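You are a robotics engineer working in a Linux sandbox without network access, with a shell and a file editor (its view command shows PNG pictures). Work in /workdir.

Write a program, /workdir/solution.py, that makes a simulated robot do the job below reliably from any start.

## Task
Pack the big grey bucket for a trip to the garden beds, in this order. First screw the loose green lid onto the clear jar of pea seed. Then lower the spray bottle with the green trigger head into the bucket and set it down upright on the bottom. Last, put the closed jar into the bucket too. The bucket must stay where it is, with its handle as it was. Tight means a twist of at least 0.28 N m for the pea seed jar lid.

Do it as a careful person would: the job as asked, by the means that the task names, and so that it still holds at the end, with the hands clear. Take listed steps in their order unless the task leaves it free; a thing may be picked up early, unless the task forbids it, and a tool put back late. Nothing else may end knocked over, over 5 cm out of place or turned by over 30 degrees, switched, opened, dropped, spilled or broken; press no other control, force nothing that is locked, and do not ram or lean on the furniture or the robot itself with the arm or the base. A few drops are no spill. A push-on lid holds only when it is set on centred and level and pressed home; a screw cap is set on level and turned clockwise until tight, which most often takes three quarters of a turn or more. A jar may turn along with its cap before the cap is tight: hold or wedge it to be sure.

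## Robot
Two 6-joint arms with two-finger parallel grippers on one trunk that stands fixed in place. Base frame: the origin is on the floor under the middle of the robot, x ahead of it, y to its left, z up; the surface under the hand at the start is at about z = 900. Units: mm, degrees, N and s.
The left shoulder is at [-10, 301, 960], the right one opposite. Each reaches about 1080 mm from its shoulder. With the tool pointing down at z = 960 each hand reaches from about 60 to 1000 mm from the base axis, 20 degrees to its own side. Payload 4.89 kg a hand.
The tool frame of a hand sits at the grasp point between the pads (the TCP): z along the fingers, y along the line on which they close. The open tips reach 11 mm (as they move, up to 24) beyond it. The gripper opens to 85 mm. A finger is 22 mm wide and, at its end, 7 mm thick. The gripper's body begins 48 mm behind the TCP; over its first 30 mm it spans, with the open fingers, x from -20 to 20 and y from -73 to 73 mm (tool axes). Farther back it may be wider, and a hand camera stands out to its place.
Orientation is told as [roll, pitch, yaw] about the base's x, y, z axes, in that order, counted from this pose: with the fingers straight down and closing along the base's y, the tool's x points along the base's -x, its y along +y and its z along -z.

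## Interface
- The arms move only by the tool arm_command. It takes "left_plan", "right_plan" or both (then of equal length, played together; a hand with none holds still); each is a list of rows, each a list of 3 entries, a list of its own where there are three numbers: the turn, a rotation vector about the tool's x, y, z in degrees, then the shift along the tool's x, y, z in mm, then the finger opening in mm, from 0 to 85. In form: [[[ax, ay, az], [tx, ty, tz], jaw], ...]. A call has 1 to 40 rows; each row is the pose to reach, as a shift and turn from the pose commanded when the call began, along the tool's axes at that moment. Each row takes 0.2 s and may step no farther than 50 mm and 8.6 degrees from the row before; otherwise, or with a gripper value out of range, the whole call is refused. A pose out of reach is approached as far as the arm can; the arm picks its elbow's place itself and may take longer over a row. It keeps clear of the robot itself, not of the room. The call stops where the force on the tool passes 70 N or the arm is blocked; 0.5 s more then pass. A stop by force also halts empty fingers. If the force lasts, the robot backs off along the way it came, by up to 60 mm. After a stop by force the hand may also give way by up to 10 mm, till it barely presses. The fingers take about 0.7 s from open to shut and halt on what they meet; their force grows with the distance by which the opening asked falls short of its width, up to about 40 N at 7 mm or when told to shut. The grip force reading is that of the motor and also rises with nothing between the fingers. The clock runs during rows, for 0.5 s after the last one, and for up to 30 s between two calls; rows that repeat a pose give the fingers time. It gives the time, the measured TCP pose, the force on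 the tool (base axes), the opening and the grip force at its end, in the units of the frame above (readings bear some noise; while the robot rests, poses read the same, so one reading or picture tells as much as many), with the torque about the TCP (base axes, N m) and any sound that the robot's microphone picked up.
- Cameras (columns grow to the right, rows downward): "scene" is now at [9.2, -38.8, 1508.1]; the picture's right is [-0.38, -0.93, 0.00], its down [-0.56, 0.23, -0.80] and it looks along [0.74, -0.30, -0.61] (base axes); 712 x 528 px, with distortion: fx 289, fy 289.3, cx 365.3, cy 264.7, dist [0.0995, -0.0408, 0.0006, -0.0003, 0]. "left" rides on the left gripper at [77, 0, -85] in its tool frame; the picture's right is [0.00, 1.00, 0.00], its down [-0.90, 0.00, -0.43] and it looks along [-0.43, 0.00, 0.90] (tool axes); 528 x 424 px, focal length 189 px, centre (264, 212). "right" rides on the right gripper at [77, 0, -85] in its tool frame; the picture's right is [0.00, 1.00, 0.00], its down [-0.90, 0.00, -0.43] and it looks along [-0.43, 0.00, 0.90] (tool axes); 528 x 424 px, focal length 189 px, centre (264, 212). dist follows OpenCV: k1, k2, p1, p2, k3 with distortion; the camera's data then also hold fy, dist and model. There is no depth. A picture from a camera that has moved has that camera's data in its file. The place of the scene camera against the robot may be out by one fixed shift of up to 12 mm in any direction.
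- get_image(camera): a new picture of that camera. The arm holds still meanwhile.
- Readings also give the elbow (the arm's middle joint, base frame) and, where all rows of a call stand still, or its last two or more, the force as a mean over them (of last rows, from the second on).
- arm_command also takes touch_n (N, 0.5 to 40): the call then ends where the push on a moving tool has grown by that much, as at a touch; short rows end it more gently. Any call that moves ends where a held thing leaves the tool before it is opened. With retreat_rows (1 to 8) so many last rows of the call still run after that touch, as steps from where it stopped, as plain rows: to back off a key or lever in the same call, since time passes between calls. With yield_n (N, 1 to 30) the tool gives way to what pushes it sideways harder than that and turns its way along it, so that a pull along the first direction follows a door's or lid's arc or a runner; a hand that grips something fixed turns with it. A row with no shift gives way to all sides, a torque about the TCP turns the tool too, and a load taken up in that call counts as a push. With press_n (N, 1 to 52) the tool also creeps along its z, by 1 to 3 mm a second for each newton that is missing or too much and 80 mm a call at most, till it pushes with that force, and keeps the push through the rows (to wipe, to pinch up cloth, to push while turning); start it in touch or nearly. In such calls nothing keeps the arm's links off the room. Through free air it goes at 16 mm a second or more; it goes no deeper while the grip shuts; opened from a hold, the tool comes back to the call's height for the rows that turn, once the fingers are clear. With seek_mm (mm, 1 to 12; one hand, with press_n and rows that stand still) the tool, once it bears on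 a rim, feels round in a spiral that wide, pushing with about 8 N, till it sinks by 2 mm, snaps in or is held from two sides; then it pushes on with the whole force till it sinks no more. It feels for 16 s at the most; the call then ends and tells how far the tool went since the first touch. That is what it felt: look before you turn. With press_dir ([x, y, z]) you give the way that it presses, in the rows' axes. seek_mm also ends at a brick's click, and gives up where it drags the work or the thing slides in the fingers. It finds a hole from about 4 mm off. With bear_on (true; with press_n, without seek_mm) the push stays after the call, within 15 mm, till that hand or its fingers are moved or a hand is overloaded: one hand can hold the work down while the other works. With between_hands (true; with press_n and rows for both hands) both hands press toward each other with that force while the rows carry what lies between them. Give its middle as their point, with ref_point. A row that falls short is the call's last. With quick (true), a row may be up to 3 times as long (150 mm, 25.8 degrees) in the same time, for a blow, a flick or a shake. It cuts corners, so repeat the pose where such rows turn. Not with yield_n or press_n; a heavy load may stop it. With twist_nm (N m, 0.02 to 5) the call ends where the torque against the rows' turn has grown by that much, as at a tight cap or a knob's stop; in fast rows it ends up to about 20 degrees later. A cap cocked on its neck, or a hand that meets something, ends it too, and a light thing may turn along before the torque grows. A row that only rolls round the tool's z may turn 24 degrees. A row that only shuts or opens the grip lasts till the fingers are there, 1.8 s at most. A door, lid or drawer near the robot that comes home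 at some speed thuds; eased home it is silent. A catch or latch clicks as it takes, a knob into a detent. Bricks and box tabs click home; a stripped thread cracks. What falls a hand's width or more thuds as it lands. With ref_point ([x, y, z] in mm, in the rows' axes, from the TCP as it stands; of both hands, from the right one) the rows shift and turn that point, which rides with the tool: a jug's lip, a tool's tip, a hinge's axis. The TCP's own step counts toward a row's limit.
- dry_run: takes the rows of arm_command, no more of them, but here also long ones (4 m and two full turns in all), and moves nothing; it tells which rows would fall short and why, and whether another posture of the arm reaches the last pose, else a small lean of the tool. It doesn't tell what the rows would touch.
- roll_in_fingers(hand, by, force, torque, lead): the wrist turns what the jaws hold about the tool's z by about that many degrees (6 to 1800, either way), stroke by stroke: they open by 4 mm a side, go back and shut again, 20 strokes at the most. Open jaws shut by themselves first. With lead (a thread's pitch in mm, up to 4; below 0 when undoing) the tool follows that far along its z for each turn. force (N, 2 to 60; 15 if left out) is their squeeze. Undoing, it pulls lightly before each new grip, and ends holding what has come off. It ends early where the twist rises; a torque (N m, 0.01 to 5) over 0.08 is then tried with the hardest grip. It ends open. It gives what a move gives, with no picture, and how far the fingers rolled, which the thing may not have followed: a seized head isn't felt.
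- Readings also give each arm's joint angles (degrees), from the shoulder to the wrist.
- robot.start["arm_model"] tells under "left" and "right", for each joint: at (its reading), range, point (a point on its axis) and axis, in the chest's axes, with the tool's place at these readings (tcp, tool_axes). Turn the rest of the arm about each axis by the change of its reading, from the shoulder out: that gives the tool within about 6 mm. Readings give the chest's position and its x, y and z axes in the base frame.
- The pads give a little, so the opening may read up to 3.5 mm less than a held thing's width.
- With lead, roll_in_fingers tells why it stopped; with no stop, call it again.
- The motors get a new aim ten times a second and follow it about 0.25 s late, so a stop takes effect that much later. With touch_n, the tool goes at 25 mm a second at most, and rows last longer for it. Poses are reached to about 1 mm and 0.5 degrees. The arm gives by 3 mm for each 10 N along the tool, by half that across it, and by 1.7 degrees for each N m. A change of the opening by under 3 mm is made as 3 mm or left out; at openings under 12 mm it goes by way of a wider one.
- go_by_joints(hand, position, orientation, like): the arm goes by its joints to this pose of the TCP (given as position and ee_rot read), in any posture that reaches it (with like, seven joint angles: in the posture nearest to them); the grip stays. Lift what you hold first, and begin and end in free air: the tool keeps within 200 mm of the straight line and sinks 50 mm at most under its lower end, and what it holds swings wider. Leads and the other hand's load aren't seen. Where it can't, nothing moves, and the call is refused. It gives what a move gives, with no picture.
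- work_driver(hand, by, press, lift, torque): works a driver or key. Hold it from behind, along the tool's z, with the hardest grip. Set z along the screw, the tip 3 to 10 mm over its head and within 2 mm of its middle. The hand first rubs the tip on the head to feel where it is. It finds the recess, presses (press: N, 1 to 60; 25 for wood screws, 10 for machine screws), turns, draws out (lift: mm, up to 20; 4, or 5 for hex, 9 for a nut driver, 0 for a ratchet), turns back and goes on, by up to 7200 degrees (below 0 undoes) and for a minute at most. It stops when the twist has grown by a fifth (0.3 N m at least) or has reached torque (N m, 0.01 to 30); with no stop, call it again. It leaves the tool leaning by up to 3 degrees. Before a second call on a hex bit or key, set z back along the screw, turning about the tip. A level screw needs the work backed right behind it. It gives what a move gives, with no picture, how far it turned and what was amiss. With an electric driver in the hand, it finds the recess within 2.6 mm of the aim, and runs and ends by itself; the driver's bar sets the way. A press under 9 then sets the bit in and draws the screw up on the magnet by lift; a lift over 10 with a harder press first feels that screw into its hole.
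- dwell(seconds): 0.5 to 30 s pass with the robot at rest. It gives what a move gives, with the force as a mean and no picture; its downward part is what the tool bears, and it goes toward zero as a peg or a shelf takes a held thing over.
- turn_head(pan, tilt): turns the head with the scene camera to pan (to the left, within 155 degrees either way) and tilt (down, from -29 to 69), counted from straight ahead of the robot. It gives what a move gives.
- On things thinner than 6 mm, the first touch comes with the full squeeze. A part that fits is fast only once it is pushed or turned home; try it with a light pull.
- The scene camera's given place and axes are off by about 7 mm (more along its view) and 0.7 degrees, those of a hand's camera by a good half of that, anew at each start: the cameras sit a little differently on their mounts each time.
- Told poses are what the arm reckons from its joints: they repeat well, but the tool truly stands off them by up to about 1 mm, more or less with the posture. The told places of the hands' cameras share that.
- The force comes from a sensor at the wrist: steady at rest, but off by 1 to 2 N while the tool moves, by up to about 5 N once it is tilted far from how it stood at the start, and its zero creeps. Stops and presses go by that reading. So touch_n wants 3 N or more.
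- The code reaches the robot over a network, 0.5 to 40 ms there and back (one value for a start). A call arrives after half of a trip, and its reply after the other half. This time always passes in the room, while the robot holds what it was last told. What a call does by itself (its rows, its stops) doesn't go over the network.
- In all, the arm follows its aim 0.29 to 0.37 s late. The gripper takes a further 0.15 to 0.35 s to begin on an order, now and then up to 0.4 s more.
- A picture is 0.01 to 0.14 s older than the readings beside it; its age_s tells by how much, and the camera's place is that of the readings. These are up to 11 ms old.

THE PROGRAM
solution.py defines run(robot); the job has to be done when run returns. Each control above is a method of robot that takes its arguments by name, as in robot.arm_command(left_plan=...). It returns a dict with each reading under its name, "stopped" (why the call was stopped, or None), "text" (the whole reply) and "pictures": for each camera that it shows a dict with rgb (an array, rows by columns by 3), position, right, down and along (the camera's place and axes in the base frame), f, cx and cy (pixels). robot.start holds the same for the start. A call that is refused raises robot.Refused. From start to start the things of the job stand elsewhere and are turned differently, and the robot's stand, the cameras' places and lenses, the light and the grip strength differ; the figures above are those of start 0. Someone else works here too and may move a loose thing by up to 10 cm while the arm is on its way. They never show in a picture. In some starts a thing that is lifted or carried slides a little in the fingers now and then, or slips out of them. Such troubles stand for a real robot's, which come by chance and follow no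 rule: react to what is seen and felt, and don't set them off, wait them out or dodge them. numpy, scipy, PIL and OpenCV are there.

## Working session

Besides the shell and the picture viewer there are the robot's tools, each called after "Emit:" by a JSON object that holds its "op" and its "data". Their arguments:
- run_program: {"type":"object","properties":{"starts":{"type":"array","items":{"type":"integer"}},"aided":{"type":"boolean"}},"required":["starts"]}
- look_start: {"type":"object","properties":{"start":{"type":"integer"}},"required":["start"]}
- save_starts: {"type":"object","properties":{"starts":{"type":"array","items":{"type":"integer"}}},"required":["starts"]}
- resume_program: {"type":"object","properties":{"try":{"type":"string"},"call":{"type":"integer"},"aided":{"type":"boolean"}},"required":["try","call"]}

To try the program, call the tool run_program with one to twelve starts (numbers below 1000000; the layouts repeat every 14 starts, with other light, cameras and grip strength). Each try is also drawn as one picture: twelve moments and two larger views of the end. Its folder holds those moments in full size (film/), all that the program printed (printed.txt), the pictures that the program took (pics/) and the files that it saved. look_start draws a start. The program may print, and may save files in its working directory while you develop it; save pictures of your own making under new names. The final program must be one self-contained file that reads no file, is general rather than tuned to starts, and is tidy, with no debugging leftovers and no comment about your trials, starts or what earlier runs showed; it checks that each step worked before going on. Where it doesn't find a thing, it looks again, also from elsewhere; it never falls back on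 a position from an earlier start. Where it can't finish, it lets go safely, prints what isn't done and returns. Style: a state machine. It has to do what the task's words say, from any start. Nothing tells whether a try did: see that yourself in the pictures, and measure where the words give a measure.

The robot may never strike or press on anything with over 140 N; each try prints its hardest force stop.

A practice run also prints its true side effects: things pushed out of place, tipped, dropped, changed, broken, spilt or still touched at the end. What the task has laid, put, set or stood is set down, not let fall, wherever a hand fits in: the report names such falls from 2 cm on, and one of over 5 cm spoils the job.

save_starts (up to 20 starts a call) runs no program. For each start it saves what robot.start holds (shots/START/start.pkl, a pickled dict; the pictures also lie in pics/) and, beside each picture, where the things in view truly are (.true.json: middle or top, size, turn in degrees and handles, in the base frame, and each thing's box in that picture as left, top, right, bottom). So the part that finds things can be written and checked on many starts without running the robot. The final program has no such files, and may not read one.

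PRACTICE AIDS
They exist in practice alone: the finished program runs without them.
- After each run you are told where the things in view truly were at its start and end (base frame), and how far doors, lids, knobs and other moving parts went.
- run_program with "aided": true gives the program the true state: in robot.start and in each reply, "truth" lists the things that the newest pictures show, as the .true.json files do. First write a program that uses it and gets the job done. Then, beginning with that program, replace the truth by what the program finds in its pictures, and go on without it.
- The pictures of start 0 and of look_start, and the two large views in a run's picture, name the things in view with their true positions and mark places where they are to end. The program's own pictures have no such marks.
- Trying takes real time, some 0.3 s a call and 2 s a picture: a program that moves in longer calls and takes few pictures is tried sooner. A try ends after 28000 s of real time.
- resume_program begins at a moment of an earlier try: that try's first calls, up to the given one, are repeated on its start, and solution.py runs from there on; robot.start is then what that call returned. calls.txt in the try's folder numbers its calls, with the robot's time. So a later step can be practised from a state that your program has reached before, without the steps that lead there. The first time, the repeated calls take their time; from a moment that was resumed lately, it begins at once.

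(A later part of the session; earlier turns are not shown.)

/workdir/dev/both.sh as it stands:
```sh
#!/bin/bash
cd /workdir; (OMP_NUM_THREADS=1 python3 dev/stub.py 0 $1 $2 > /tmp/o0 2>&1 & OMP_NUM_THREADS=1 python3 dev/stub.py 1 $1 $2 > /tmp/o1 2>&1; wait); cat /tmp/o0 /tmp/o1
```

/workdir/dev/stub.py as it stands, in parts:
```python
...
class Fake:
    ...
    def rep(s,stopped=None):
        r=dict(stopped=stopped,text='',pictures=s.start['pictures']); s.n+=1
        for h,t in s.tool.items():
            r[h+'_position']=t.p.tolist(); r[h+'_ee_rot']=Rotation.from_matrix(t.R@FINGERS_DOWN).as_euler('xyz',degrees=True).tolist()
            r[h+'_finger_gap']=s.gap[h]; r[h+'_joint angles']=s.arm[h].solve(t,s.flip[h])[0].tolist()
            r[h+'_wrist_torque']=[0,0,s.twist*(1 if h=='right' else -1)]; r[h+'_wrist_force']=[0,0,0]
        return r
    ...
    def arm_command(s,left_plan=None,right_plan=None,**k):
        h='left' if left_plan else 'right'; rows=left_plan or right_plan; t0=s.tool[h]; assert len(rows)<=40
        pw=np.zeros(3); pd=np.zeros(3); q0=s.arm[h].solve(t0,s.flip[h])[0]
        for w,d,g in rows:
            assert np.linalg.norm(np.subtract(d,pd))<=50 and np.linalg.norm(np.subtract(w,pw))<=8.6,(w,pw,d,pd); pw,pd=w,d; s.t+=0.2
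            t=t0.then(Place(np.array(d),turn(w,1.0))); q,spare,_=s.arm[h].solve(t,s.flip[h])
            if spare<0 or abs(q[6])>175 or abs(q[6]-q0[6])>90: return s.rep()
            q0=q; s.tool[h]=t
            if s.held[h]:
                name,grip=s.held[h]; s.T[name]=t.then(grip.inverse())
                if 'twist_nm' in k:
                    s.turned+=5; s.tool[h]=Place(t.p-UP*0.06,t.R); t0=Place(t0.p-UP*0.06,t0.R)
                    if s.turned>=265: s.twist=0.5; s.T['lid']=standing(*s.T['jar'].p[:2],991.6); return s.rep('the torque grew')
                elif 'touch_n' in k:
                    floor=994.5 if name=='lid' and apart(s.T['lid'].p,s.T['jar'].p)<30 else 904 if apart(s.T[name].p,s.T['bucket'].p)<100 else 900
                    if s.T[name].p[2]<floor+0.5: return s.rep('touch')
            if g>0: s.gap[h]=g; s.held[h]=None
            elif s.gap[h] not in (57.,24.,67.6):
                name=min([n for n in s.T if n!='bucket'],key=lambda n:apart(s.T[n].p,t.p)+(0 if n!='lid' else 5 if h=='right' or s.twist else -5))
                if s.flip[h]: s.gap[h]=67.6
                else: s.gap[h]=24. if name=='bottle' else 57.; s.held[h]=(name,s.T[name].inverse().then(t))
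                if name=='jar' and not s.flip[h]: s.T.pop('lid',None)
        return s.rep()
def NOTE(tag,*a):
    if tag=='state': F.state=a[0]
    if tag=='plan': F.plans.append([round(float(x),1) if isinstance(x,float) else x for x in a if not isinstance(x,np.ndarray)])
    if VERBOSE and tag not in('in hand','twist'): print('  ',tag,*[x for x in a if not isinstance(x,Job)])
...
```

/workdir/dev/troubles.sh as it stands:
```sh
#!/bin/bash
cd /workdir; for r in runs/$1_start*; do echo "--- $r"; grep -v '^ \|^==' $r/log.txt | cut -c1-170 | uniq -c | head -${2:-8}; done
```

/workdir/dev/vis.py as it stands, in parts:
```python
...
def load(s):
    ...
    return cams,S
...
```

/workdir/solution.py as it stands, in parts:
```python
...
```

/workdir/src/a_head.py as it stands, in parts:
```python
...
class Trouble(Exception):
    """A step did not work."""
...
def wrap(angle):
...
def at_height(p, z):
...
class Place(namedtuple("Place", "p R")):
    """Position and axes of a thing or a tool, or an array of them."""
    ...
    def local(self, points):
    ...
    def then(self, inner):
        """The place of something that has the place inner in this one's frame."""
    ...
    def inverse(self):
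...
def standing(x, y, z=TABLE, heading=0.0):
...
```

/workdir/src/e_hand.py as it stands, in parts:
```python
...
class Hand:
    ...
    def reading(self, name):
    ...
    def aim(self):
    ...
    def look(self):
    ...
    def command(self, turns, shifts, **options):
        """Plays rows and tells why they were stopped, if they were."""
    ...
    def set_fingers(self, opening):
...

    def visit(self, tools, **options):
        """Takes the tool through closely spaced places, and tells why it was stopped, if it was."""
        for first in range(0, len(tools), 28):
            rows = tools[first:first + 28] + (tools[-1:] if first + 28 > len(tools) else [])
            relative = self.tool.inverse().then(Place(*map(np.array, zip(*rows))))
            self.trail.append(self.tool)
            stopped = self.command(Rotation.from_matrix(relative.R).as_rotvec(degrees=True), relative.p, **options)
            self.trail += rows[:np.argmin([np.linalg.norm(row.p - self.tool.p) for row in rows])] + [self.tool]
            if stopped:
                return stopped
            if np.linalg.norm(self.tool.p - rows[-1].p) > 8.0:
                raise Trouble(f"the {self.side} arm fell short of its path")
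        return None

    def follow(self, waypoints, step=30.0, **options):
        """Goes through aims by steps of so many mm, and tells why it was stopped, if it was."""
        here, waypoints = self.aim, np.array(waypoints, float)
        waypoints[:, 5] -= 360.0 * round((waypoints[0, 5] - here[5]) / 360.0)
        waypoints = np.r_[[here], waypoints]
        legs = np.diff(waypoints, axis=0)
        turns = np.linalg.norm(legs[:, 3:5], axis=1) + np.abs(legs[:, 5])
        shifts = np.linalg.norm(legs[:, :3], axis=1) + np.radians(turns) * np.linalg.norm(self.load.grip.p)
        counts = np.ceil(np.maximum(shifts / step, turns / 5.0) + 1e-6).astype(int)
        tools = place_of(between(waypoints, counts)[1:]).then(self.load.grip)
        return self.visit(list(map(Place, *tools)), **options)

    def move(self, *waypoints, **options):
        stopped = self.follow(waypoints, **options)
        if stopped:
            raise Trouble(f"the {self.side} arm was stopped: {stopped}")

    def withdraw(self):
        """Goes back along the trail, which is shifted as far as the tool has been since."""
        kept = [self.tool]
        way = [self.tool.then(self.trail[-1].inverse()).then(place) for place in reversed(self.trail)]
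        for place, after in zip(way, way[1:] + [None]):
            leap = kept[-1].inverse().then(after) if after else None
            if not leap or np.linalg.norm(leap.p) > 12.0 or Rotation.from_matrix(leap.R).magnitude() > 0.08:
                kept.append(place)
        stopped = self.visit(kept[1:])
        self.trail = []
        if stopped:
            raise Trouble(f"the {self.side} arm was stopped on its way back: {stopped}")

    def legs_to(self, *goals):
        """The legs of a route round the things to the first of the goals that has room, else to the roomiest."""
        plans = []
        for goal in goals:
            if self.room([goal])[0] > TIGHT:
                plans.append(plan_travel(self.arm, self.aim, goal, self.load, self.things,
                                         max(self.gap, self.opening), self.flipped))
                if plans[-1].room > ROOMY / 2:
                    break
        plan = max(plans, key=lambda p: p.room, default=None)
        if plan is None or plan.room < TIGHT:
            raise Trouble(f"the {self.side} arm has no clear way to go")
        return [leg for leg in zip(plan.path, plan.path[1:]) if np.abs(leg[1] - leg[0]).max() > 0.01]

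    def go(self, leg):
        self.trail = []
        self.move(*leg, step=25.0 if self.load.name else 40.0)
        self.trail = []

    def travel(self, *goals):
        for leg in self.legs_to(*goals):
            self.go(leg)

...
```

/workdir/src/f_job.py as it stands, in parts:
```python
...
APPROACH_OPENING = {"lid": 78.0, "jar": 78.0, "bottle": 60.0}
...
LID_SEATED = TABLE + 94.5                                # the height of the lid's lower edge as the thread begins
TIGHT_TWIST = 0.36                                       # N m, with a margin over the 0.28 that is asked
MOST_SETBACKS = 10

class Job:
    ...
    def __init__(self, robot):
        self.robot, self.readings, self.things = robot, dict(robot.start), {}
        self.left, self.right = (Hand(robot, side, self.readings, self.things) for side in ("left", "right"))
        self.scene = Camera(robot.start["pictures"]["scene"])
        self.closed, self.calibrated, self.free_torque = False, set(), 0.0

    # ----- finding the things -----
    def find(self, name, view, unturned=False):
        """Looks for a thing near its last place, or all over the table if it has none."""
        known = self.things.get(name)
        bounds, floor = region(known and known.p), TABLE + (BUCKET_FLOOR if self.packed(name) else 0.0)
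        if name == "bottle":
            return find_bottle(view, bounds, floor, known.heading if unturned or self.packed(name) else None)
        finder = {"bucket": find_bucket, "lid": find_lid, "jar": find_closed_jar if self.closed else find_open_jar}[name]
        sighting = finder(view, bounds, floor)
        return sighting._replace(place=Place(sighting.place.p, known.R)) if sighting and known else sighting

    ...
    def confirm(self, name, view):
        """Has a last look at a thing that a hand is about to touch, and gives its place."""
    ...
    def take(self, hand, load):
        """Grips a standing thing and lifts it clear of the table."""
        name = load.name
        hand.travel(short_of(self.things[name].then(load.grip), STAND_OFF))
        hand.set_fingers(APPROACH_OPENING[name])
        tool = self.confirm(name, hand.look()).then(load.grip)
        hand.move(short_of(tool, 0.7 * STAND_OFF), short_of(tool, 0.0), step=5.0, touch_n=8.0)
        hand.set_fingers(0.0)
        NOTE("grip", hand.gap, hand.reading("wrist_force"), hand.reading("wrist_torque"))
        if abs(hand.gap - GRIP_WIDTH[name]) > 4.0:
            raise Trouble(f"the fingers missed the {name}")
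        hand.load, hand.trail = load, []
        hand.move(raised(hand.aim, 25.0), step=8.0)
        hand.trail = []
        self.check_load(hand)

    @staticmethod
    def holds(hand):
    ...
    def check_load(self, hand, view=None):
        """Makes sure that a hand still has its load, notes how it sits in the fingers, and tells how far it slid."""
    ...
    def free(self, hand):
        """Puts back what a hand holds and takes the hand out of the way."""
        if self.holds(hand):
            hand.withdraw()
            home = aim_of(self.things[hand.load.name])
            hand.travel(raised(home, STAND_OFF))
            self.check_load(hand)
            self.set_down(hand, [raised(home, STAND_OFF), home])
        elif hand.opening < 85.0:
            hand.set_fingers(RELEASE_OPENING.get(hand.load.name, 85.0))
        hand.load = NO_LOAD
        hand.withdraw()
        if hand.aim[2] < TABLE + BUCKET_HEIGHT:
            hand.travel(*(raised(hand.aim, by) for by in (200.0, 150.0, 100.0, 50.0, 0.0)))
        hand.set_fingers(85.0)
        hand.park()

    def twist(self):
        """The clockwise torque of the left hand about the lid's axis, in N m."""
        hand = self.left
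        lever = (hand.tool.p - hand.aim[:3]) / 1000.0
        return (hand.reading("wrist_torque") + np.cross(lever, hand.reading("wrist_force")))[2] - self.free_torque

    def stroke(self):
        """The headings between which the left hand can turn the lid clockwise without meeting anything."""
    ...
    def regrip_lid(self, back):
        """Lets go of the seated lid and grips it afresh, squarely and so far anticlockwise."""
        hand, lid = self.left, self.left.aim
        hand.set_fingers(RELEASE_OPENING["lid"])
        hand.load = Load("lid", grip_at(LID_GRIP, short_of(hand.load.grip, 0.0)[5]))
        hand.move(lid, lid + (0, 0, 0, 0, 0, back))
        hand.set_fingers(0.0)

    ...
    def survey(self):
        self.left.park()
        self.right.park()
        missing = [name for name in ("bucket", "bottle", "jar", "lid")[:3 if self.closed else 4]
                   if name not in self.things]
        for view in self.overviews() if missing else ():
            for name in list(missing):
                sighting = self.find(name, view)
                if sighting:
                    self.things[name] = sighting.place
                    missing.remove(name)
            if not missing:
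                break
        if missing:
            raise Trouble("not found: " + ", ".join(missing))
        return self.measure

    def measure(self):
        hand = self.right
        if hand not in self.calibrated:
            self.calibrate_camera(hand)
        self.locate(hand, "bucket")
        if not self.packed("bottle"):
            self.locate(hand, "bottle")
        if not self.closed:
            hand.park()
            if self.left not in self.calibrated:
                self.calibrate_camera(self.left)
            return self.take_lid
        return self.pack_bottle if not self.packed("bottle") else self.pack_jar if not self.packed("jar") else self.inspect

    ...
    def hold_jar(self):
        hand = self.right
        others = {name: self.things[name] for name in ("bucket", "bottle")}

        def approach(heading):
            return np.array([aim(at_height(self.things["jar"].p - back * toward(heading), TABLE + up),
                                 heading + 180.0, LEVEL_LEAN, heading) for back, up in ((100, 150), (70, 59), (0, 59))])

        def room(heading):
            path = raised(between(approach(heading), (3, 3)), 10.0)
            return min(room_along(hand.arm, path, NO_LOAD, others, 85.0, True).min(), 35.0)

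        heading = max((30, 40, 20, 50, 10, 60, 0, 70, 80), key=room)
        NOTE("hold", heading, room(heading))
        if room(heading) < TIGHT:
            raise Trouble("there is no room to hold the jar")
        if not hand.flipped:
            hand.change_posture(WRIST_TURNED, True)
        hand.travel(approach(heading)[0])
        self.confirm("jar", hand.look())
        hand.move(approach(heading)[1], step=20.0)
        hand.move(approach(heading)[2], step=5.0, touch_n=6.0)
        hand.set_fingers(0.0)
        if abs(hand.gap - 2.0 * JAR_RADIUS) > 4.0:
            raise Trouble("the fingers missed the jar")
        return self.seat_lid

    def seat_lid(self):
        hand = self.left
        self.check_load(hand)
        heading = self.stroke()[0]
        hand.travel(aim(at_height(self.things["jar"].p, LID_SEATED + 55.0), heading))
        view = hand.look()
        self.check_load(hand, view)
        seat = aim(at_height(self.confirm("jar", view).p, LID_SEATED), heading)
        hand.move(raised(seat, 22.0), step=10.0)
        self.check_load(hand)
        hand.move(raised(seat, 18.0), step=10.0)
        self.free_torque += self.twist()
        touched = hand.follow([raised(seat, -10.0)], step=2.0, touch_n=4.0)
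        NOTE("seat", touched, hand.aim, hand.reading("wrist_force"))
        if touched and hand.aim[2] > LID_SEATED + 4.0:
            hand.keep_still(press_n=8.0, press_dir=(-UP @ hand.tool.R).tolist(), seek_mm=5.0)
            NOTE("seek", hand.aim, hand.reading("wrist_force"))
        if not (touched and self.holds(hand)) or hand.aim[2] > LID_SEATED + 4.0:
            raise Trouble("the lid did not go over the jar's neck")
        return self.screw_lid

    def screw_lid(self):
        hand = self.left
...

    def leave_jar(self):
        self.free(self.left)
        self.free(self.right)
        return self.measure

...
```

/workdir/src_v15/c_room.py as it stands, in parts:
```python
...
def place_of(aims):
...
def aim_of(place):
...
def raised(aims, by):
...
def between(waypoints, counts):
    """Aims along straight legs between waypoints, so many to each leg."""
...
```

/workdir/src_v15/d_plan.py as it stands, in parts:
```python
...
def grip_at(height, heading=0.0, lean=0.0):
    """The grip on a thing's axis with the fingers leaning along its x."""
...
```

```bash
cd /workdir && python3 - <<'E'
def sub(path, old, new):
    s=open(path).read(); assert s.count(old)==1,(path,s.count(old),old); open(path,'w').write(s.replace(old,new))
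def span(path, a, b, new):
    s=open(path).read(); i=s.index(a); j=s.index(b,i); open(path,'w').write(s[:i]+new+s[j:])
H='src/e_hand.py'; J='src/f_job.py'
span(H,'    def visit(self','    def legs_to','''    def follow(self, waypoints, step=30.0, **options):
        """Goes through aims by steps of so many mm, and tells why it was stopped, if it was."""
        here, waypoints = self.aim, np.array(waypoints, float)
        waypoints[:, 5] -= 360.0 * round((waypoints[0, 5] - here[5]) / 360.0)
        waypoints = np.r_[[here], waypoints]
        legs = np.diff(waypoints, axis=0)
        turns = np.linalg.norm(legs[:, 3:5], axis=1) + np.abs(legs[:, 5])
        shifts = np.linalg.norm(legs[:, :3], axis=1) + np.radians(turns) * np.linalg.norm(self.load.grip.p)
        counts = np.ceil(np.maximum(shifts / step, turns / 5.0) + 1e-6).astype(int)
        tools = place_of(between(waypoints, counts)).then(self.load.grip)
        for first in range(1, len(tools.p), 28):
            rows = np.minimum(np.arange(first, min(first + 28, len(tools.p) + 1)), len(tools.p) - 1)
            relative = self.tool.inverse().then(Place(tools.p[rows], tools.R[rows]))
            stopped = self.command(Rotation.from_matrix(relative.R).as_rotvec(degrees=True), relative.p, **options)
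            if not stopped and np.linalg.norm(self.tool.p - tools.p[rows[-1]]) > 8.0:
                stopped = "it fell short of its path"
            if stopped:
                break
        reached = np.argmin(np.linalg.norm(tools.p - self.tool.p, axis=1))
        self.trail += [Place(tools.p[i], tools.R[i]) for i in np.r_[0, np.cumsum(counts)] if i < reached] + [self.tool]
        return stopped

    def move(self, *waypoints, **options):
        stopped = self.follow(waypoints, **options)
        if stopped:
            raise Trouble(f"the {self.side} arm was stopped: {stopped}")

    def withdraw(self):
        """Goes back along the trail, which is shifted as far as the tool has been since."""
        if self.trail:
            shift, held = self.tool.then(self.trail[-1].inverse()), self.load.grip.inverse()
            way = np.array([aim_of(shift.then(place).then(held)) for place in reversed(self.trail)])
            way[:, 5] = np.unwrap(way[:, 5], period=360.0)
            self.go(way, 12.0)

''')
span(H,'    def go(self, leg)','    def travel','''    def go(self, way, step=None):
        """Moves for good: the way is not to be retraced."""
        try:
            self.move(*way, step=step or (25.0 if self.load.name else 40.0))
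        finally:
            self.trail = []

''')
sub(J,'''        hand.load, hand.trail = load, []
        hand.move(raised(hand.aim, 25.0), step=8.0)
        hand.trail = []
        self.check_load(hand)
''','''        hand.load = load
        hand.go([raised(hand.aim, 25.0)], 8.0)
        if self.check_load(hand) > 10.0:
            raise Trouble(f"the {name} slid in the fingers as it was lifted")
''')
sub(J,'''        if self.holds(hand):
            hand.withdraw()
''','''        if self.holds(hand) and not (hand.load.name == "lid" and self.capped):
            hand.withdraw()
''')
sub(J,'''        self.closed, self.calibrated, self.free_torque = False, set(), 0.0
''','''        self.calibrated = set()
        self.capped = self.closed = False                # whether the lid sits on the jar, and whether it is tight
        self.turned = self.free_torque = 0.0             # the lid's turn since it was seated; the zero of its twist
''')
sub(J,'find_closed_jar if self.closed else','find_closed_jar if self.capped else')
sub(J,'[:3 if self.closed else 4]','[:3 if self.capped else 4]')
sub(J,'''        if missing:
            raise Trouble("not found: " + ", ".join(missing))
''','''        if not self.closed and "jar" in missing and (self.capped or "lid" in missing):
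            self.capped, self.turned = not self.capped, 0.0      # a lid that fell may have come down on the jar
        if missing:
            raise Trouble("not found: " + ", ".join(missing))
''')
sub(J,'''            return self.take_lid
''','''            return self.hold_jar if self.capped else self.take_lid
''')
sub(J,'''        return self.seat_lid
''','''        return self.reach_lid if self.capped else self.seat_lid
''')
sub(J,'''        """The clockwise torque of the left hand about the lid's axis, in N m."""''','''        """The torque with which the lid resists a clockwise turn, in N m."""''')
span(J,'''        return self.screw_lid

    def screw_lid''','    def leave_jar','''        self.capped, self.turned = True, 0.0
        if np.linalg.norm(hand.load.grip.p - LID_GRIP * UP) > 3.0:
            self.regrip_lid(0.0)
        return self.screw_lid

    def reach_lid(self):
        hand = self.left
        hand.load = Load("lid", grip_at(LID_GRIP))
        heading = self.stroke()[0]
        hand.travel(aim(at_height(self.things["jar"].p, LID_SEATED + STAND_OFF), heading))
        seat = aim(at_height(self.confirm("jar", hand.look()).p, LID_SEATED - 2.0), heading)
        hand.set_fingers(APPROACH_OPENING["lid"])
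        hand.move(raised(seat, 30.0), seat, step=5.0, touch_n=6.0)
        self.free_torque += self.twist()
        hand.set_fingers(0.0)
        return self.screw_lid

    def screw_lid(self):
        hand = self.left
        first, last = self.stroke()
        used, snug = 0.0, False
        for _ in range(60):
            if not self.holds(hand):
                raise Trouble("the fingers lost the lid")
            if self.twist() > TIGHT_TWIST or self.turned > 900.0:
                break
            if used > first - last - 10.0:
                self.regrip_lid(used)
                used = 0.0
            before, tool = hand.aim, hand.tool
            axis = -UP @ tool.R
            if snug:
                angles, options = [2.0, 4.0, 4.0, 4.0], {}
            else:
                angles = np.arange(5.0, min(first - last - used, 91.0), 5.0)
                options = {"press_n": 6.0, "press_dir": axis.tolist(), "twist_nm": SNUG_TWIST}
            stopped = hand.command(np.outer(angles, axis), np.zeros((len(angles), 3)),
                                   ref_point=tool.local(before[:3]).tolist(), **options)
            step = wrap(before[5] - hand.aim[5])
            self.turned, used, snug = self.turned + step, used + step, bool(stopped) or abs(self.twist()) > SNUG_TWIST
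            hand.trail = []
            NOTE("twist", self.turned, self.twist(), hand.aim[2], snug, self.right.reading("wrist_torque")[2])
        self.closed = self.twist() > TIGHT_TWIST and self.turned > 120.0
        if self.closed:
            return self.leave_jar
        hand.go([hand.aim, hand.aim + (0, 0, 0, 0, 0, used)])
        self.turned -= used
        if "lid" in self.things and not hand.follow([raised(hand.aim, 30.0)], step=2.0, touch_n=5.0):
            self.capped = False
        hand.trail = []
        raise Trouble("the lid's thread did not take")

''')
sub(J,'''    def leave_jar(self):
        self.free(self.left)
''','''    def leave_jar(self):
        self.things.pop("lid", None)
        self.free(self.left)
''')
sub(J,'''        hand.move(lid, lid + (0, 0, 0, 0, 0, back))
''','''        hand.go([lid, lid + (0, 0, 0, 0, 0, back)])
''')
sub(J,'''TIGHT_TWIST = 0.36                                       # N m, with a margin over the 0.28 that is asked
''','''SNUG_TWIST, TIGHT_TWIST = 0.15, 0.38                     # N m; the latter has a margin over the 0.28 that is asked
''')
E
python3 - <<'E'
s=open('/workdir/dev/stub.py').read()
s=s.replace("""                if 'twist_nm' in k:
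                    s.turned+=5; s.tool[h]=Place(t.p-UP*0.06,t.R); t0=Place(t0.p-UP*0.06,t0.R)
                    if s.turned>=265: s.twist=0.5; s.T['lid']=standing(*s.T['jar'].p[:2],991.6); return s.rep('the torque grew')
""","""                if 'ref_point' in k:
                    da=np.linalg.norm(w)-pa; pa=np.linalg.norm(w); s.turned+=da; s.tool[h]=Place(t.p-UP*0.011*da,t.R); t0=Place(t0.p-UP*0.011*da,t0.R)
                    s.twist=max(0,s.turned-250)*0.019; s.T['lid']=standing(*s.T['jar'].p[:2],991.6)
                    if s.twist>k.get('twist_nm',9): return s.rep('the torque grew')
""").replace("pw=np.zeros(3);","pa=0; pw=np.zeros(3);").replace("s.twist*(1 if h=='right' else -1)","s.twist*(-1 if h=='right' else 1)")
open('/workdir/dev/stub.py','w').write(s)
E
dev/build.sh dev && dev/both.sh 0 1
```

```text
1387 solution.py
0 0  calls 128 cpu 9 [[11.0], ['right', 9.6]] 
2 0  calls 132 cpu 10 [[13.7], ['right', 14.0]] 
4 0  calls 128 cpu 9 [[12.9], ['right', 14.9]] 
6 0  calls 134 cpu 9 [[13.5], ['right', 14.7]] 
8 0  calls 135 cpu 9 [[13.6], ['right', 14.0]] 
10 0  calls 134 cpu 10 [[13.7], ['right', 14.2]] 
12 0  calls 141 cpu 9 [[13.9], ['right', 14.8]] 
1 0  calls 131 cpu 10 [[11.4], ['left', 14.6]] 
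3 0  calls 150 cpu 10 [[14.0], ['right', 14.7]] 
5 0  calls 144 cpu 9 [[13.9], ['right', 14.2]] 
7 0  calls 145 cpu 9 [[12.1], ['right', 14.5]] 
9 0  calls 140 cpu 9 [[13.6], ['right', 14.2]] 
11 0  calls 141 cpu 10 [[13.8], ['right', 14.9]] 
13 0  calls 128 cpu 9 [[13.8], ['right', 14.1]] 
```

```bash
cd /workdir && python3 - <<'E'
def sub(path, old, new):
    s=open(path).read(); assert s.count(old)==1,(path,s.count(old),old); open(path,'w').write(s.replace(old,new))
J='src/f_job.py'
sub(J,'''        self.calibrated = set()
''','''        self.calibrated, self.homes = set(), {}          # homes: where each thing was picked up
''')
sub(J,'''        hand.load = load
        hand.go(''','''        hand.load, self.homes[name] = load, self.things[name]
        hand.go(''')
sub(J,'home = aim_of(self.things[hand.load.name])','home = aim_of(self.homes[hand.load.name])')
sub(J,'''        if not self.closed and "jar" in missing and (self.capped or "lid" in missing):
''','''        if "lid" in self.homes and not self.closed and ("jar" if self.capped else "lid") in missing:
''')
sub(J,'''        if "lid" in self.things and not hand.follow([raised(hand.aim, 30.0)], step=2.0, touch_n=5.0):
            self.capped = False
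''','''        self.capped = bool(hand.follow([raised(hand.aim, 30.0)], step=2.0, touch_n=5.0))
''')
sub(J,'''        self.things.pop("lid", None)
''','')
sub(J,'''        self.capped, self.turned = True, 0.0
''','''        self.capped, self.turned = True, 0.0
        del self.things["lid"]
''')
E
cat > dev/build.sh <<'E'
#!/bin/bash
cd /workdir; if [ "$1" = dev ]; then cat src/*.py dev/tail.py $2 > solution.py; else cat src/*.py > solution.py; fi; python3 -c "import ast;ast.parse(open('/workdir/solution.py').read())"; wc -l solution.py
E
dev/build.sh dev && OMP_NUM_THREADS=1 python3 dev/stub.py 3 0 0 v | tail -12
```

```text
1386 solution.py
   state measure
   state pack_bottle
   plan 13.985004633405914 [ 710.  -106.9 1191.1    0.1   -0.1   44.4] [   0.     0.   205.     0.   -29.6 -180. ]
   grip 24.0 [0. 0. 0.] [ 0.   0.  -0.4]
   touch touch [757.2 -36.3 904.    0.    0.   44.4] 0.0 [0. 0. 0.]
   state pack_jar
   plan right 14.651948173024614 [ 746.2 -134.1 1199.     5.8  -12.  -125. ]
   grip 57.0 [0. 0. 0.] [ 0.   0.  -0.4]
   touch touch [ 753.7 -124.2  904.     0.    -0.  -125. ] 0.0 [0. 0. 0.]
   state inspect
Done: the lid is tight, and the bottle and the jar stand in the bucket.
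3 0  calls 150 cpu 9 [[14.0], ['right', 14.7]] 
```

Emit:
{"op": "run_program", "data": {"starts": [60,67,68,69,70,71,72,73,74,75,76,77], "aided": true}}

```text
start 60: the program ran to its end; ended at 320 s after 130 calls; force stops 0; side effects: none; picture: runs/020_start60/film.png
truly, at the start (base frame, mm): pea seed jar middle [400.0, -33.0, 951.0], turned -38.0 degrees; plant mister middle [760.0, -568.0, 1012.0], turned -74.0 degrees; bucket middle [779.0, -114.0, 1032.0], turned 166.0 degrees
truly, at the end (base frame, mm): pea seed jar middle [740.0, -149.0, 955.0], turned 118.0 degrees; plant mister middle [798.0, -70.0, 1016.0], turned -164.0 degrees; bucket middle [779.0, -114.0, 1032.0], turned 166.0 degrees
truly, parts that move: plant mister trigger turns from 0 (shut) to 20 (open) degrees: -0 at the start, -0 to -0 on the way, -0 at the end; bucket handle turns from 93 (shut) to -93 (open) degrees: 93 at the start, 93 to 93 on the way, 93 at the end; wand valve turns from 0 (shut) to 90 (open) degrees: -0 at the start, -0 to -0 on the way, -0 at the end

start 67: the program ran to its end; ended at 315 s after 135 calls; force stops 0; side effects: none; picture: runs/020_start67/film.png
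truly, at the start (base frame, mm): pea seed jar middle [434.0, -73.0, 951.0], turned 4.0 degrees; plant mister middle [771.0, -430.0, 1012.0], turned -101.0 degrees; bucket middle [679.0, -87.0, 1032.0], turned 63.0 degrees
truly, at the end (base frame, mm): pea seed jar middle [629.0, -79.0, 955.0], turned 148.0 degrees; plant mister middle [719.0, -117.0, 1016.0], turned -162.0 degrees; bucket middle [679.0, -87.0, 1032.0], turned 63.0 degrees
truly, parts that move: bucket handle turns from 93 (shut) to -93 (open) degrees: 93 at the start, 93 to 93 on the way, 93 at the end; plant mister trigger turns from 0 (shut) to 20 (open) degrees: -0 at the start, -0 to -0 on the way, -0 at the end

start 68: the program ran to its end; ended at 339 s after 138 calls; force stops 0; side effects: none; picture: runs/020_start68/film.png
truly, at the start (base frame, mm): pea seed jar middle [551.0, -90.0, 951.0], turned -134.0 degrees; plant mister middle [621.0, -497.0, 1012.0], turned -1.0 degrees; bucket middle [808.0, -42.0, 1032.0], turned 21.0 degrees
truly, at the end (base frame, mm): pea seed jar middle [778.0, -87.0, 955.0], turned 54.0 degrees; plant mister middle [814.0, 9.0, 1016.0], turned -144.0 degrees; bucket middle [808.0, -42.0, 1032.0], turned 21.0 degrees
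truly, parts that move: plant mister trigger turns from 0 (shut) to 20 (open) degrees: -0 at the start, -0 to -0 on the way, -0 at the end; bucket handle turns from 93 (shut) to -93 (open) degrees: 93 at the start, 93 to 93 on the way, 93 at the end

start 69: the program ran to its end; ended at 457 s after 196 calls; force stops 0; side effects: none; picture: runs/020_start69/film.png
truly, at the start (base frame, mm): pea seed jar middle [484.0, 15.0, 951.0], turned 112.0 degrees; plant mister middle [604.0, -396.0, 1012.0], turned -129.0 degrees; bucket middle [778.0, 45.0, 1032.0], turned 173.0 degrees; plant mister trigger middle [624.0, -372.0, 1078.0], turned to -0.0 degrees (shut 0.0, open 20.0)
truly, at the end (base frame, mm): pea seed jar middle [730.0, 25.0, 955.0], turned -72.0 degrees; plant mister middle [828.0, 37.0, 1016.0], turned -136.0 degrees; bucket middle [778.0, 45.0, 1032.0], turned 173.0 degrees
truly, parts that move: plant mister trigger turns from 0 (shut) to 20 (open) degrees: -0 at the start, -0 to -0 on the way, -0 at the end; bucket handle turns from 93 (shut) to -93 (open) degrees: 93 at the start, 93 to 93 on the way, 93 at the end

start 70: the program ran to its end; ended at 307 s after 128 calls; force stops 0; side effects: none; picture: runs/020_start70/film.png
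truly, at the start (base frame, mm): pea seed jar middle [421.0, -9.0, 951.0], turned -154.0 degrees; plant mister middle [838.0, -470.0, 1012.0], turned -44.0 degrees; bucket middle [801.0, -117.0, 1032.0], turned -8.0 degrees
truly, at the end (base frame, mm): pea seed jar middle [748.0, -136.0, 955.0], turned -22.0 degrees; plant mister middle [823.0, -81.0, 1016.0], turned -30.0 degrees; bucket middle [801.0, -117.0, 1032.0], turned -8.0 degrees
truly, parts that move: bucket handle turns from 93 (shut) to -93 (open) degrees: 93 at the start, 93 to 93 on the way, 93 at the end; plant mister trigger turns from 0 (shut) to 20 (open) degrees: -0 at the start, -0 to -0 on the way, -0 at the end

start 71: the program ran to its end; ended at 338 s after 134 calls; force stops 0; side effects: none; picture: runs/020_start71/film.png
truly, at the start (base frame, mm): pea seed jar middle [413.0, -43.0, 951.0], turned -114.0 degrees; plant mister middle [567.0, -329.0, 1012.0], turned 77.0 degrees; bucket middle [834.0, 75.0, 1032.0], turned -1.0 degrees; plant mister trigger middle [560.0, -360.0, 1078.0], turned to -0.0 degrees (shut 0.0, open 20.0)
truly, at the end (base frame, mm): pea seed jar middle [792.0, 105.0, 955.0], turned 92.0 degrees; plant mister middle [849.0, 27.0, 1016.0], turned 161.0 degrees; bucket middle [834.0, 75.0, 1032.0], turned -1.0 degrees
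truly, parts that move: plant mister trigger turns from 0 (shut) to 20 (open) degrees: -0 at the start, -0 to -0 on the way, -0 at the end; bucket handle turns from 93 (shut) to -93 (open) degrees: 93 at the start, 93 to 93 on the way, 93 at the end

start 72: the program ran to its end; ended at 304 s after 130 calls; force stops 0; side effects: none; picture: runs/020_start72/film.png
truly, at the start (base frame, mm): pea seed jar middle [637.0, 13.0, 951.0], turned -99.0 degrees; plant mister middle [617.0, -273.0, 1012.0], turned 100.0 degrees; bucket middle [850.0, -191.0, 1032.0], turned -90.0 degrees; plant mister trigger middle [622.0, -304.0, 1078.0], turned to -0.0 degrees (shut 0.0, open 20.0); bucket handle middle [717.0, -191.0, 1138.0], turned to 93.0 degrees (shut 93.0, open -93.0)
truly, at the end (base frame, mm): pea seed jar middle [800.0, -197.0, 955.0], turned 35.0 degrees; plant mister middle [893.0, -164.0, 1016.0], turned 163.0 degrees; bucket middle [850.0, -191.0, 1032.0], turned -90.0 degrees
truly, parts that move: plant mister trigger turns from 0 (shut) to 20 (open) degrees: -0 at the start, -0 to -0 on the way, -0 at the end; bucket handle turns from 93 (shut) to -93 (open) degrees: 93 at the start, 93 to 93 on the way, 93 at the end

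start 73: the program ran to its end; ended at 780 s after 413 calls; force stops 0; side effects: none; picture: runs/020_start73/film.png
truly, at the start (base frame, mm): pea seed jar middle [530.0, -154.0, 951.0], turned -130.0 degrees; plant mister middle [683.0, -319.0, 1012.0], turned -76.0 degrees; bucket middle [768.0, -79.0, 1032.0], turned 14.0 degrees
truly, at the end (base frame, mm): pea seed jar middle [530.0, -153.0, 951.0], turned -129.0 degrees; plant mister middle [683.0, -319.0, 1012.0], turned -76.0 degrees; bucket middle [768.0, -79.0, 1032.0], turned 14.0 degrees; plant mister trigger middle [676.0, -289.0, 1078.0], turned to -0.0 degrees (shut 0.0, open 20.0)
truly, parts that move: plant mister trigger turns from 0 (shut) to 20 (open) degrees: -0 at the start, -0 to -0 on the way, -0 at the end; bucket handle turns from 93 (shut) to -93 (open) degrees: 93 at the start, 93 to 93 on the way, 93 at the end

start 74: the program ran to its end; ended at 333 s after 135 calls; force stops 0; side effects: none; picture: runs/020_start74/film.png
truly, at the start (base frame, mm): pea seed jar middle [400.0, -33.0, 951.0], turned -38.0 degrees; plant mister middle [760.0, -568.0, 1012.0], turned -74.0 degrees; bucket middle [779.0, -114.0, 1032.0], turned 166.0 degrees
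truly, at the end (base frame, mm): pea seed jar middle [750.0, -160.0, 955.0], turned 134.0 degrees; plant mister middle [782.0, -70.0, 1016.0], turned -149.0 degrees; bucket middle [779.0, -114.0, 1032.0], turned 166.0 degrees
truly, parts that move: plant mister trigger turns from 0 (shut) to 20 (open) degrees: -0 at the start, -0 to -0 on the way, -0 at the end; bucket handle turns from 93 (shut) to -93 (open) degrees: 93 at the start, 93 to 93 on the way, 93 at the end; wand valve turns from 0 (shut) to 90 (open) degrees: -0 at the start, -0 to -0 on the way, -0 at the end

start 75: the program ran to its end; ended at 368 s after 148 calls; force stops 0; side effects: none; picture: runs/020_start75/film.png
truly, at the start (base frame, mm): pea seed jar middle [557.0, 127.0, 951.0], turned -76.0 degrees; plant mister middle [517.0, -338.0, 1012.0], turned -111.0 degrees; bucket middle [774.0, 2.0, 1032.0], turned 0.0 degrees; plant mister trigger middle [528.0, -308.0, 1078.0], turned to -0.0 degrees (shut 0.0, open 20.0)
truly, at the end (base frame, mm): pea seed jar middle [755.0, -48.0, 955.0], turned 141.0 degrees; plant mister middle [767.0, 48.0, 1016.0], turned -137.0 degrees; bucket middle [774.0, 2.0, 1032.0], turned 0.0 degrees
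truly, parts that move: plant mister trigger turns from 0 (shut) to 20 (open) degrees: -0 at the start, -0 to -0 on the way, -0 at the end; bucket handle turns from 93 (shut) to -93 (open) degrees: 93 at the start, 93 to 93 on the way, 93 at the end

start 76: the program ran to its end; ended at 311 s after 134 calls; force stops 0; side effects: none; picture: runs/020_start76/film.png
truly, at the start (base frame, mm): pea seed jar middle [488.0, 49.0, 951.0], turned 6.0 degrees; plant mister middle [502.0, -278.0, 1012.0], turned 50.0 degrees; bucket middle [763.0, 18.0, 1032.0], turned 38.0 degrees; plant mister trigger middle [482.0, -302.0, 1078.0], turned to -0.0 degrees (shut 0.0, open 20.0)
truly, at the end (base frame, mm): pea seed jar middle [724.0, 47.0, 955.0], turned 114.0 degrees; plant mister middle [784.0, -31.0, 1016.0], turned 166.0 degrees; bucket middle [763.0, 18.0, 1032.0], turned 38.0 degrees
truly, parts that move: plant mister trigger turns from 0 (shut) to 20 (open) degrees: -0 at the start, -0 to -0 on the way, -0 at the end; bucket handle turns from 93 (shut) to -93 (open) degrees: 93 at the start, 93 to 93 on the way, 93 at the end

start 77: the program ran to its end; ended at 488 s after 197 calls; force stops 0; side effects: none; picture: runs/020_start77/film.png
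truly, at the start (base frame, mm): pea seed jar middle [540.0, -66.0, 951.0], turned 50.0 degrees; plant mister middle [737.0, -463.0, 1012.0], turned -23.0 degrees; bucket middle [782.0, -72.0, 1032.0], turned -94.0 degrees; bucket handle middle [650.0, -63.0, 1138.0], turned to 93.0 degrees (shut 93.0, open -93.0)
truly, at the end (base frame, mm): pea seed jar middle [757.0, -117.0, 955.0], turned -127.0 degrees; plant mister middle [785.0, -23.0, 1016.0], turned -143.0 degrees; bucket middle [782.0, -72.0, 1032.0], turned -94.0 degrees
truly, parts that move: bucket handle turns from 93 (shut) to -93 (open) degrees: 93 at the start, 93 to 93 on the way, 93 at the end; plant mister trigger turns from 0 (shut) to 20 (open) degrees: -0 at the start, -0 to -0 on the way, -0 at the end
```

```bash
cd /workdir; dev/troubles.sh 020 | grep -v "Done:" ; for r in runs/020_start*; do echo $r $(grep -h "^   twist" $r/log.txt | tail -6 | awk '{printf "%s:%s ", $2,$3}'); done; cut -c1-200 runs/020_start73/log.txt | sed -n 16,75p
```

```text
--- runs/020_start60
--- runs/020_start67
--- runs/020_start68
--- runs/020_start69
      1 pack_bottle: the right arm was stopped: stopped in row 6 (right hand): the held thing left the tool; the commanded pose is now the measured one
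      1 pack_bottle: the bottle slid in the fingers as it was lifted
      1 pack_jar: the right arm was stopped: stopped in row 5 (right hand): the held thing left the tool; the commanded pose is now the measured one
--- runs/020_start70
--- runs/020_start71
--- runs/020_start72
--- runs/020_start73
      1 seat_lid: the left arm was stopped: stopped in row 10 (left hand): the held thing left the tool; the commanded pose is now the measured one
     10 hold_jar: the jar is not where it was
      1 Not done: screwing the lid on, packing the bottle, packing the jar, the last check
--- runs/020_start74
--- runs/020_start75
--- runs/020_start76
--- runs/020_start77
      1 seat_lid: the lid did not go over the jar's neck
runs/020_start60 90.01:0.04 179.81:0.05 252.00:-0.30 255.30:0.32 259.30:0.39
runs/020_start67 89.90:0.07 179.71:0.07 251.80:-0.28 254.70:0.31 258.90:0.39
runs/020_start68 89.70:0.06 179.90:0.05 249.60:-0.23 252.70:0.26 256.80:0.29 261.00:0.39
runs/020_start69 89.90:0.05 179.60:0.06 251.30:-0.26 254.50:0.30 258.80:0.38 262.80:0.46
runs/020_start70 89.90:0.07 180.00:0.05 251.60:-0.26 255.10:0.30 258.90:0.39
runs/020_start71 89.90:0.06 179.90:0.05 250.00:-0.25 253.20:0.28 257.20:0.36 261.20:0.43
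runs/020_start72 89.80:0.05 180.20:0.05 252.60:-0.29 255.70:0.31 259.70:0.39
runs/020_start73
runs/020_start74 180.00:0.01 252.40:-0.28 255.30:0.28 259.30:0.38 263.10:0.38 267.10:0.49
runs/020_start75 89.90:0.05 179.70:0.04 252.80:-0.30 256.20:0.31 260.50:0.40
runs/020_start76 89.50:0.03 179.70:0.04 251.80:-0.31 255.00:0.31 259.00:0.39
runs/020_start77 89.70:0.05 179.60:0.05 251.80:-0.28 255.00:0.15 262.70:-0.50 265.60:0.49
   [10] jar [ 532.1 -157.     0. ] sup 1.00 err [ 2.1 -3.   0. ]
== take_lid #32 t=72.7
   [11] lid [598.7 179.6   0. ] sup 0.96 err [-1.3 -0.4  0. ]
   [12] lid [598.4 179.5   0. ] sup 0.85 err [-1.6 -0.5  0. ]
   grip 57.60 [-0.1  0.1  0.2] [-0. -0.  0.]
   [13] in hand lid gap 57.6 F 44.4 [ 0.3  0.4 -0.6] believed [598.4 179.3 925.2  -0.2   0.    0. ] seen [598.8 178.9 924.6  -0.2   0.3  -0. ] sup 0.89 true [600. 179. 925. -90.   0.]
== hold_jar #44 t=95.4
   hold 30 35.00
   [14] jar [ 528.4 -153.     0. ] sup 0.99 err [-1.6  1.   0. ]
== seat_lid #50 t=109.9
   [15] in hand lid gap 57.6 F 44.1 [ 0.   0.4 -0.6] believed [ 598.7  179.  1004.4   -0.2    0.3   -0. ] seen [ 598.3  178.8 1004.4   -0.2    0.6   -0. ] sup 0.84 true [ 600.  179. 1005.  -90.    0.]
   #53 arm_command ['heard: thud', 'stopped in row 10 (left hand): the held thing left the tool; the commanded pose is now the measured ']
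seat_lid: the left arm was stopped: stopped in row 10 (left hand): the held thing left the tool; the commanded pose is now the measured one
== recover #53 t=114.4
== survey #63 t=138.2
   [16] bottle [ 723.  -345.1  100.5] sup 0.78 err [ 37.5 -16.4  -3.5]
   [16] jar [ 550.7 -159.1    0. ] sup 0.91 err [20.7 -6.1  0. ]
   [16] lid [578.1 172.8   0. ] sup 1.00 err [17.1 -0.2  0. ]
== measure #65 t=139.2
   [17] bucket [764.2 -80.5   0. ] sup 0.77 err [-3.8 -1.5  0. ]
   [18] bottle [ 685.3 -329.2  103.2] sup 0.90 err [-0.1 -0.5 -0.8]
== take_lid #71 t=150.6
   [19] lid [559.5 172.8   0. ] sup 0.98 err [-1.5 -0.2  0. ]
   [20] lid [559.5 172.2   0. ] sup 0.81 err [-1.5 -0.8  0. ]
   grip 57.60 [-0.1  0.1  2.6] [-0.  0.  0.]
   [21] in hand lid gap 57.6 F 44.8 [-0.2  0.1 -0.6] believed [559.5 172.  925.2   0.   -0.1   0.1] seen [560.1 171.4 924.2  -0.    0.4   0.1] sup 0.83 true [ 561.  172.  924. -114.  180.]
== hold_jar #81 t=167.2
   hold 30 35.00
   [22] jar [ 529.1 -151.5    0. ] sup 1.00 err [-0.9  1.5  0. ]
hold_jar: the jar is not where it was
== recover #84 t=173.4
   [23] in hand lid gap 57.6 F 45.3 [-0.1  0.   0.1] believed [559.5 172.1 960.   -0.1  -0.2  -0.4] seen [559.2 172.3 960.5  -0.1   0.3  -0.4] sup 0.90 true [ 560.  173.  960. -115.  179.]
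   [24] in hand lid gap 57.6 F 44.7 [-0.2  0.2  0.7] believed [559.8 172.5 929.7   0.3  -0.2   0.1] seen [560.  172.3 929.    0.3  -0.9   0.1] sup 0.83 true [ 560.  173.  929. -114.  179.]
   #89 arm_command ['stopped in row 18 (left hand): the force on the tool changed by as much as was asked; the commanded ']
   touch stopped in row 18 (left hand): the force on the tool changed [559.2 172.1 899.6  -0.    0.2   0.1] 0.70 [-0.3  0.3  1.2]
== survey #98 t=202.0
   [25] bottle [ 723.2 -345.4  100.6] sup 0.78 err [ 37.8 -16.7  -3.4]
   [25] jar [ 550.7 -159.4    0. ] sup 0.91 err [20.7 -6.4  0. ]
   [25] lid [577.1 172.4   0. ] sup 1.00 err [17.1 -0.6  0. ]
== measure #100 t=203.1
   [26] bucket [763.7 -80.8   0. ] sup 0.78 err [-4.3 -1.8  0. ]
   [27] bottle [ 685.5 -329.2  103.2] sup 0.89 err [ 0.1 -0.5 -0.8]
== take_lid #106 t=214.5
   [28] lid [558.7 172.4   0. ] sup 0.98 err [-1.3 -0.6  0. ]
   [29] lid [558.2 171.9   0. ] sup 0.78 err [-1.8 -1.1  0. ]
   grip 57.60 [0.2 0.  0.2] [ 0.  0. -0.]
   [30] in hand lid gap 57.6 F 44.0 [ 0.1  0.3 -0.4] believed [558.2 172.1 924.9  -0.1  -0.1   0.1] seen [559.1 171.8 924.7  -0.1   0.8   0.1] sup 0.84 true [ 560.  172.  925. -114.  180.]
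== hold_jar #116 t=231.2
   hold 30 35.00
   [31] jar [ 529.2 -151.5    0. ] sup 0.99 err [-0.8  1.5  0. ]
hold_jar: the jar is not where it was
== recover #119 t=237.3
   [32] in hand lid gap 57.6 F 44.8 [0.1 0.4 0.4] believed [558.4 172.1 959.8   0.3  -0.1  -0.4] seen [558.3 171.6 960.1   0.3   0.1  -0.4] sup 0.91 true [ 559.  172.  960. -115.  179.]
   [33] in hand lid gap 57.6 F 43.9 [0.3 0.3 0.2] believed [557.9 171.4 929.9  -0.2   0.2   0.1] seen [558.1 171.5 929.6  -0.2   0.3   0.1] sup 0.84 true [ 559.  172.  929. -114.  179.]
   #124 arm_command ['stopped in row 17 (left hand): the force on the tool changed by as much as was asked; the commanded ']
   touch stopped in row 17 (left hand): the force on the tool changed [558.9 171.8 900.1  -0.3  -0.2   0.1] 0.20 [-0.4 -0.1  0.6]
== survey #133 t=265.7
   [34] bottle [ 723.  -345.1  100.7] sup 0.78 err [ 37.6 -16.4  -3.3]
   [34] jar [ 550.7 -159.2    0. ] sup 0.91 err [20.7 -6.2  0. ]
   [34] lid [576.6 172.4   0. ] sup 1.00 err [16.6 -0.6  0. ]
```

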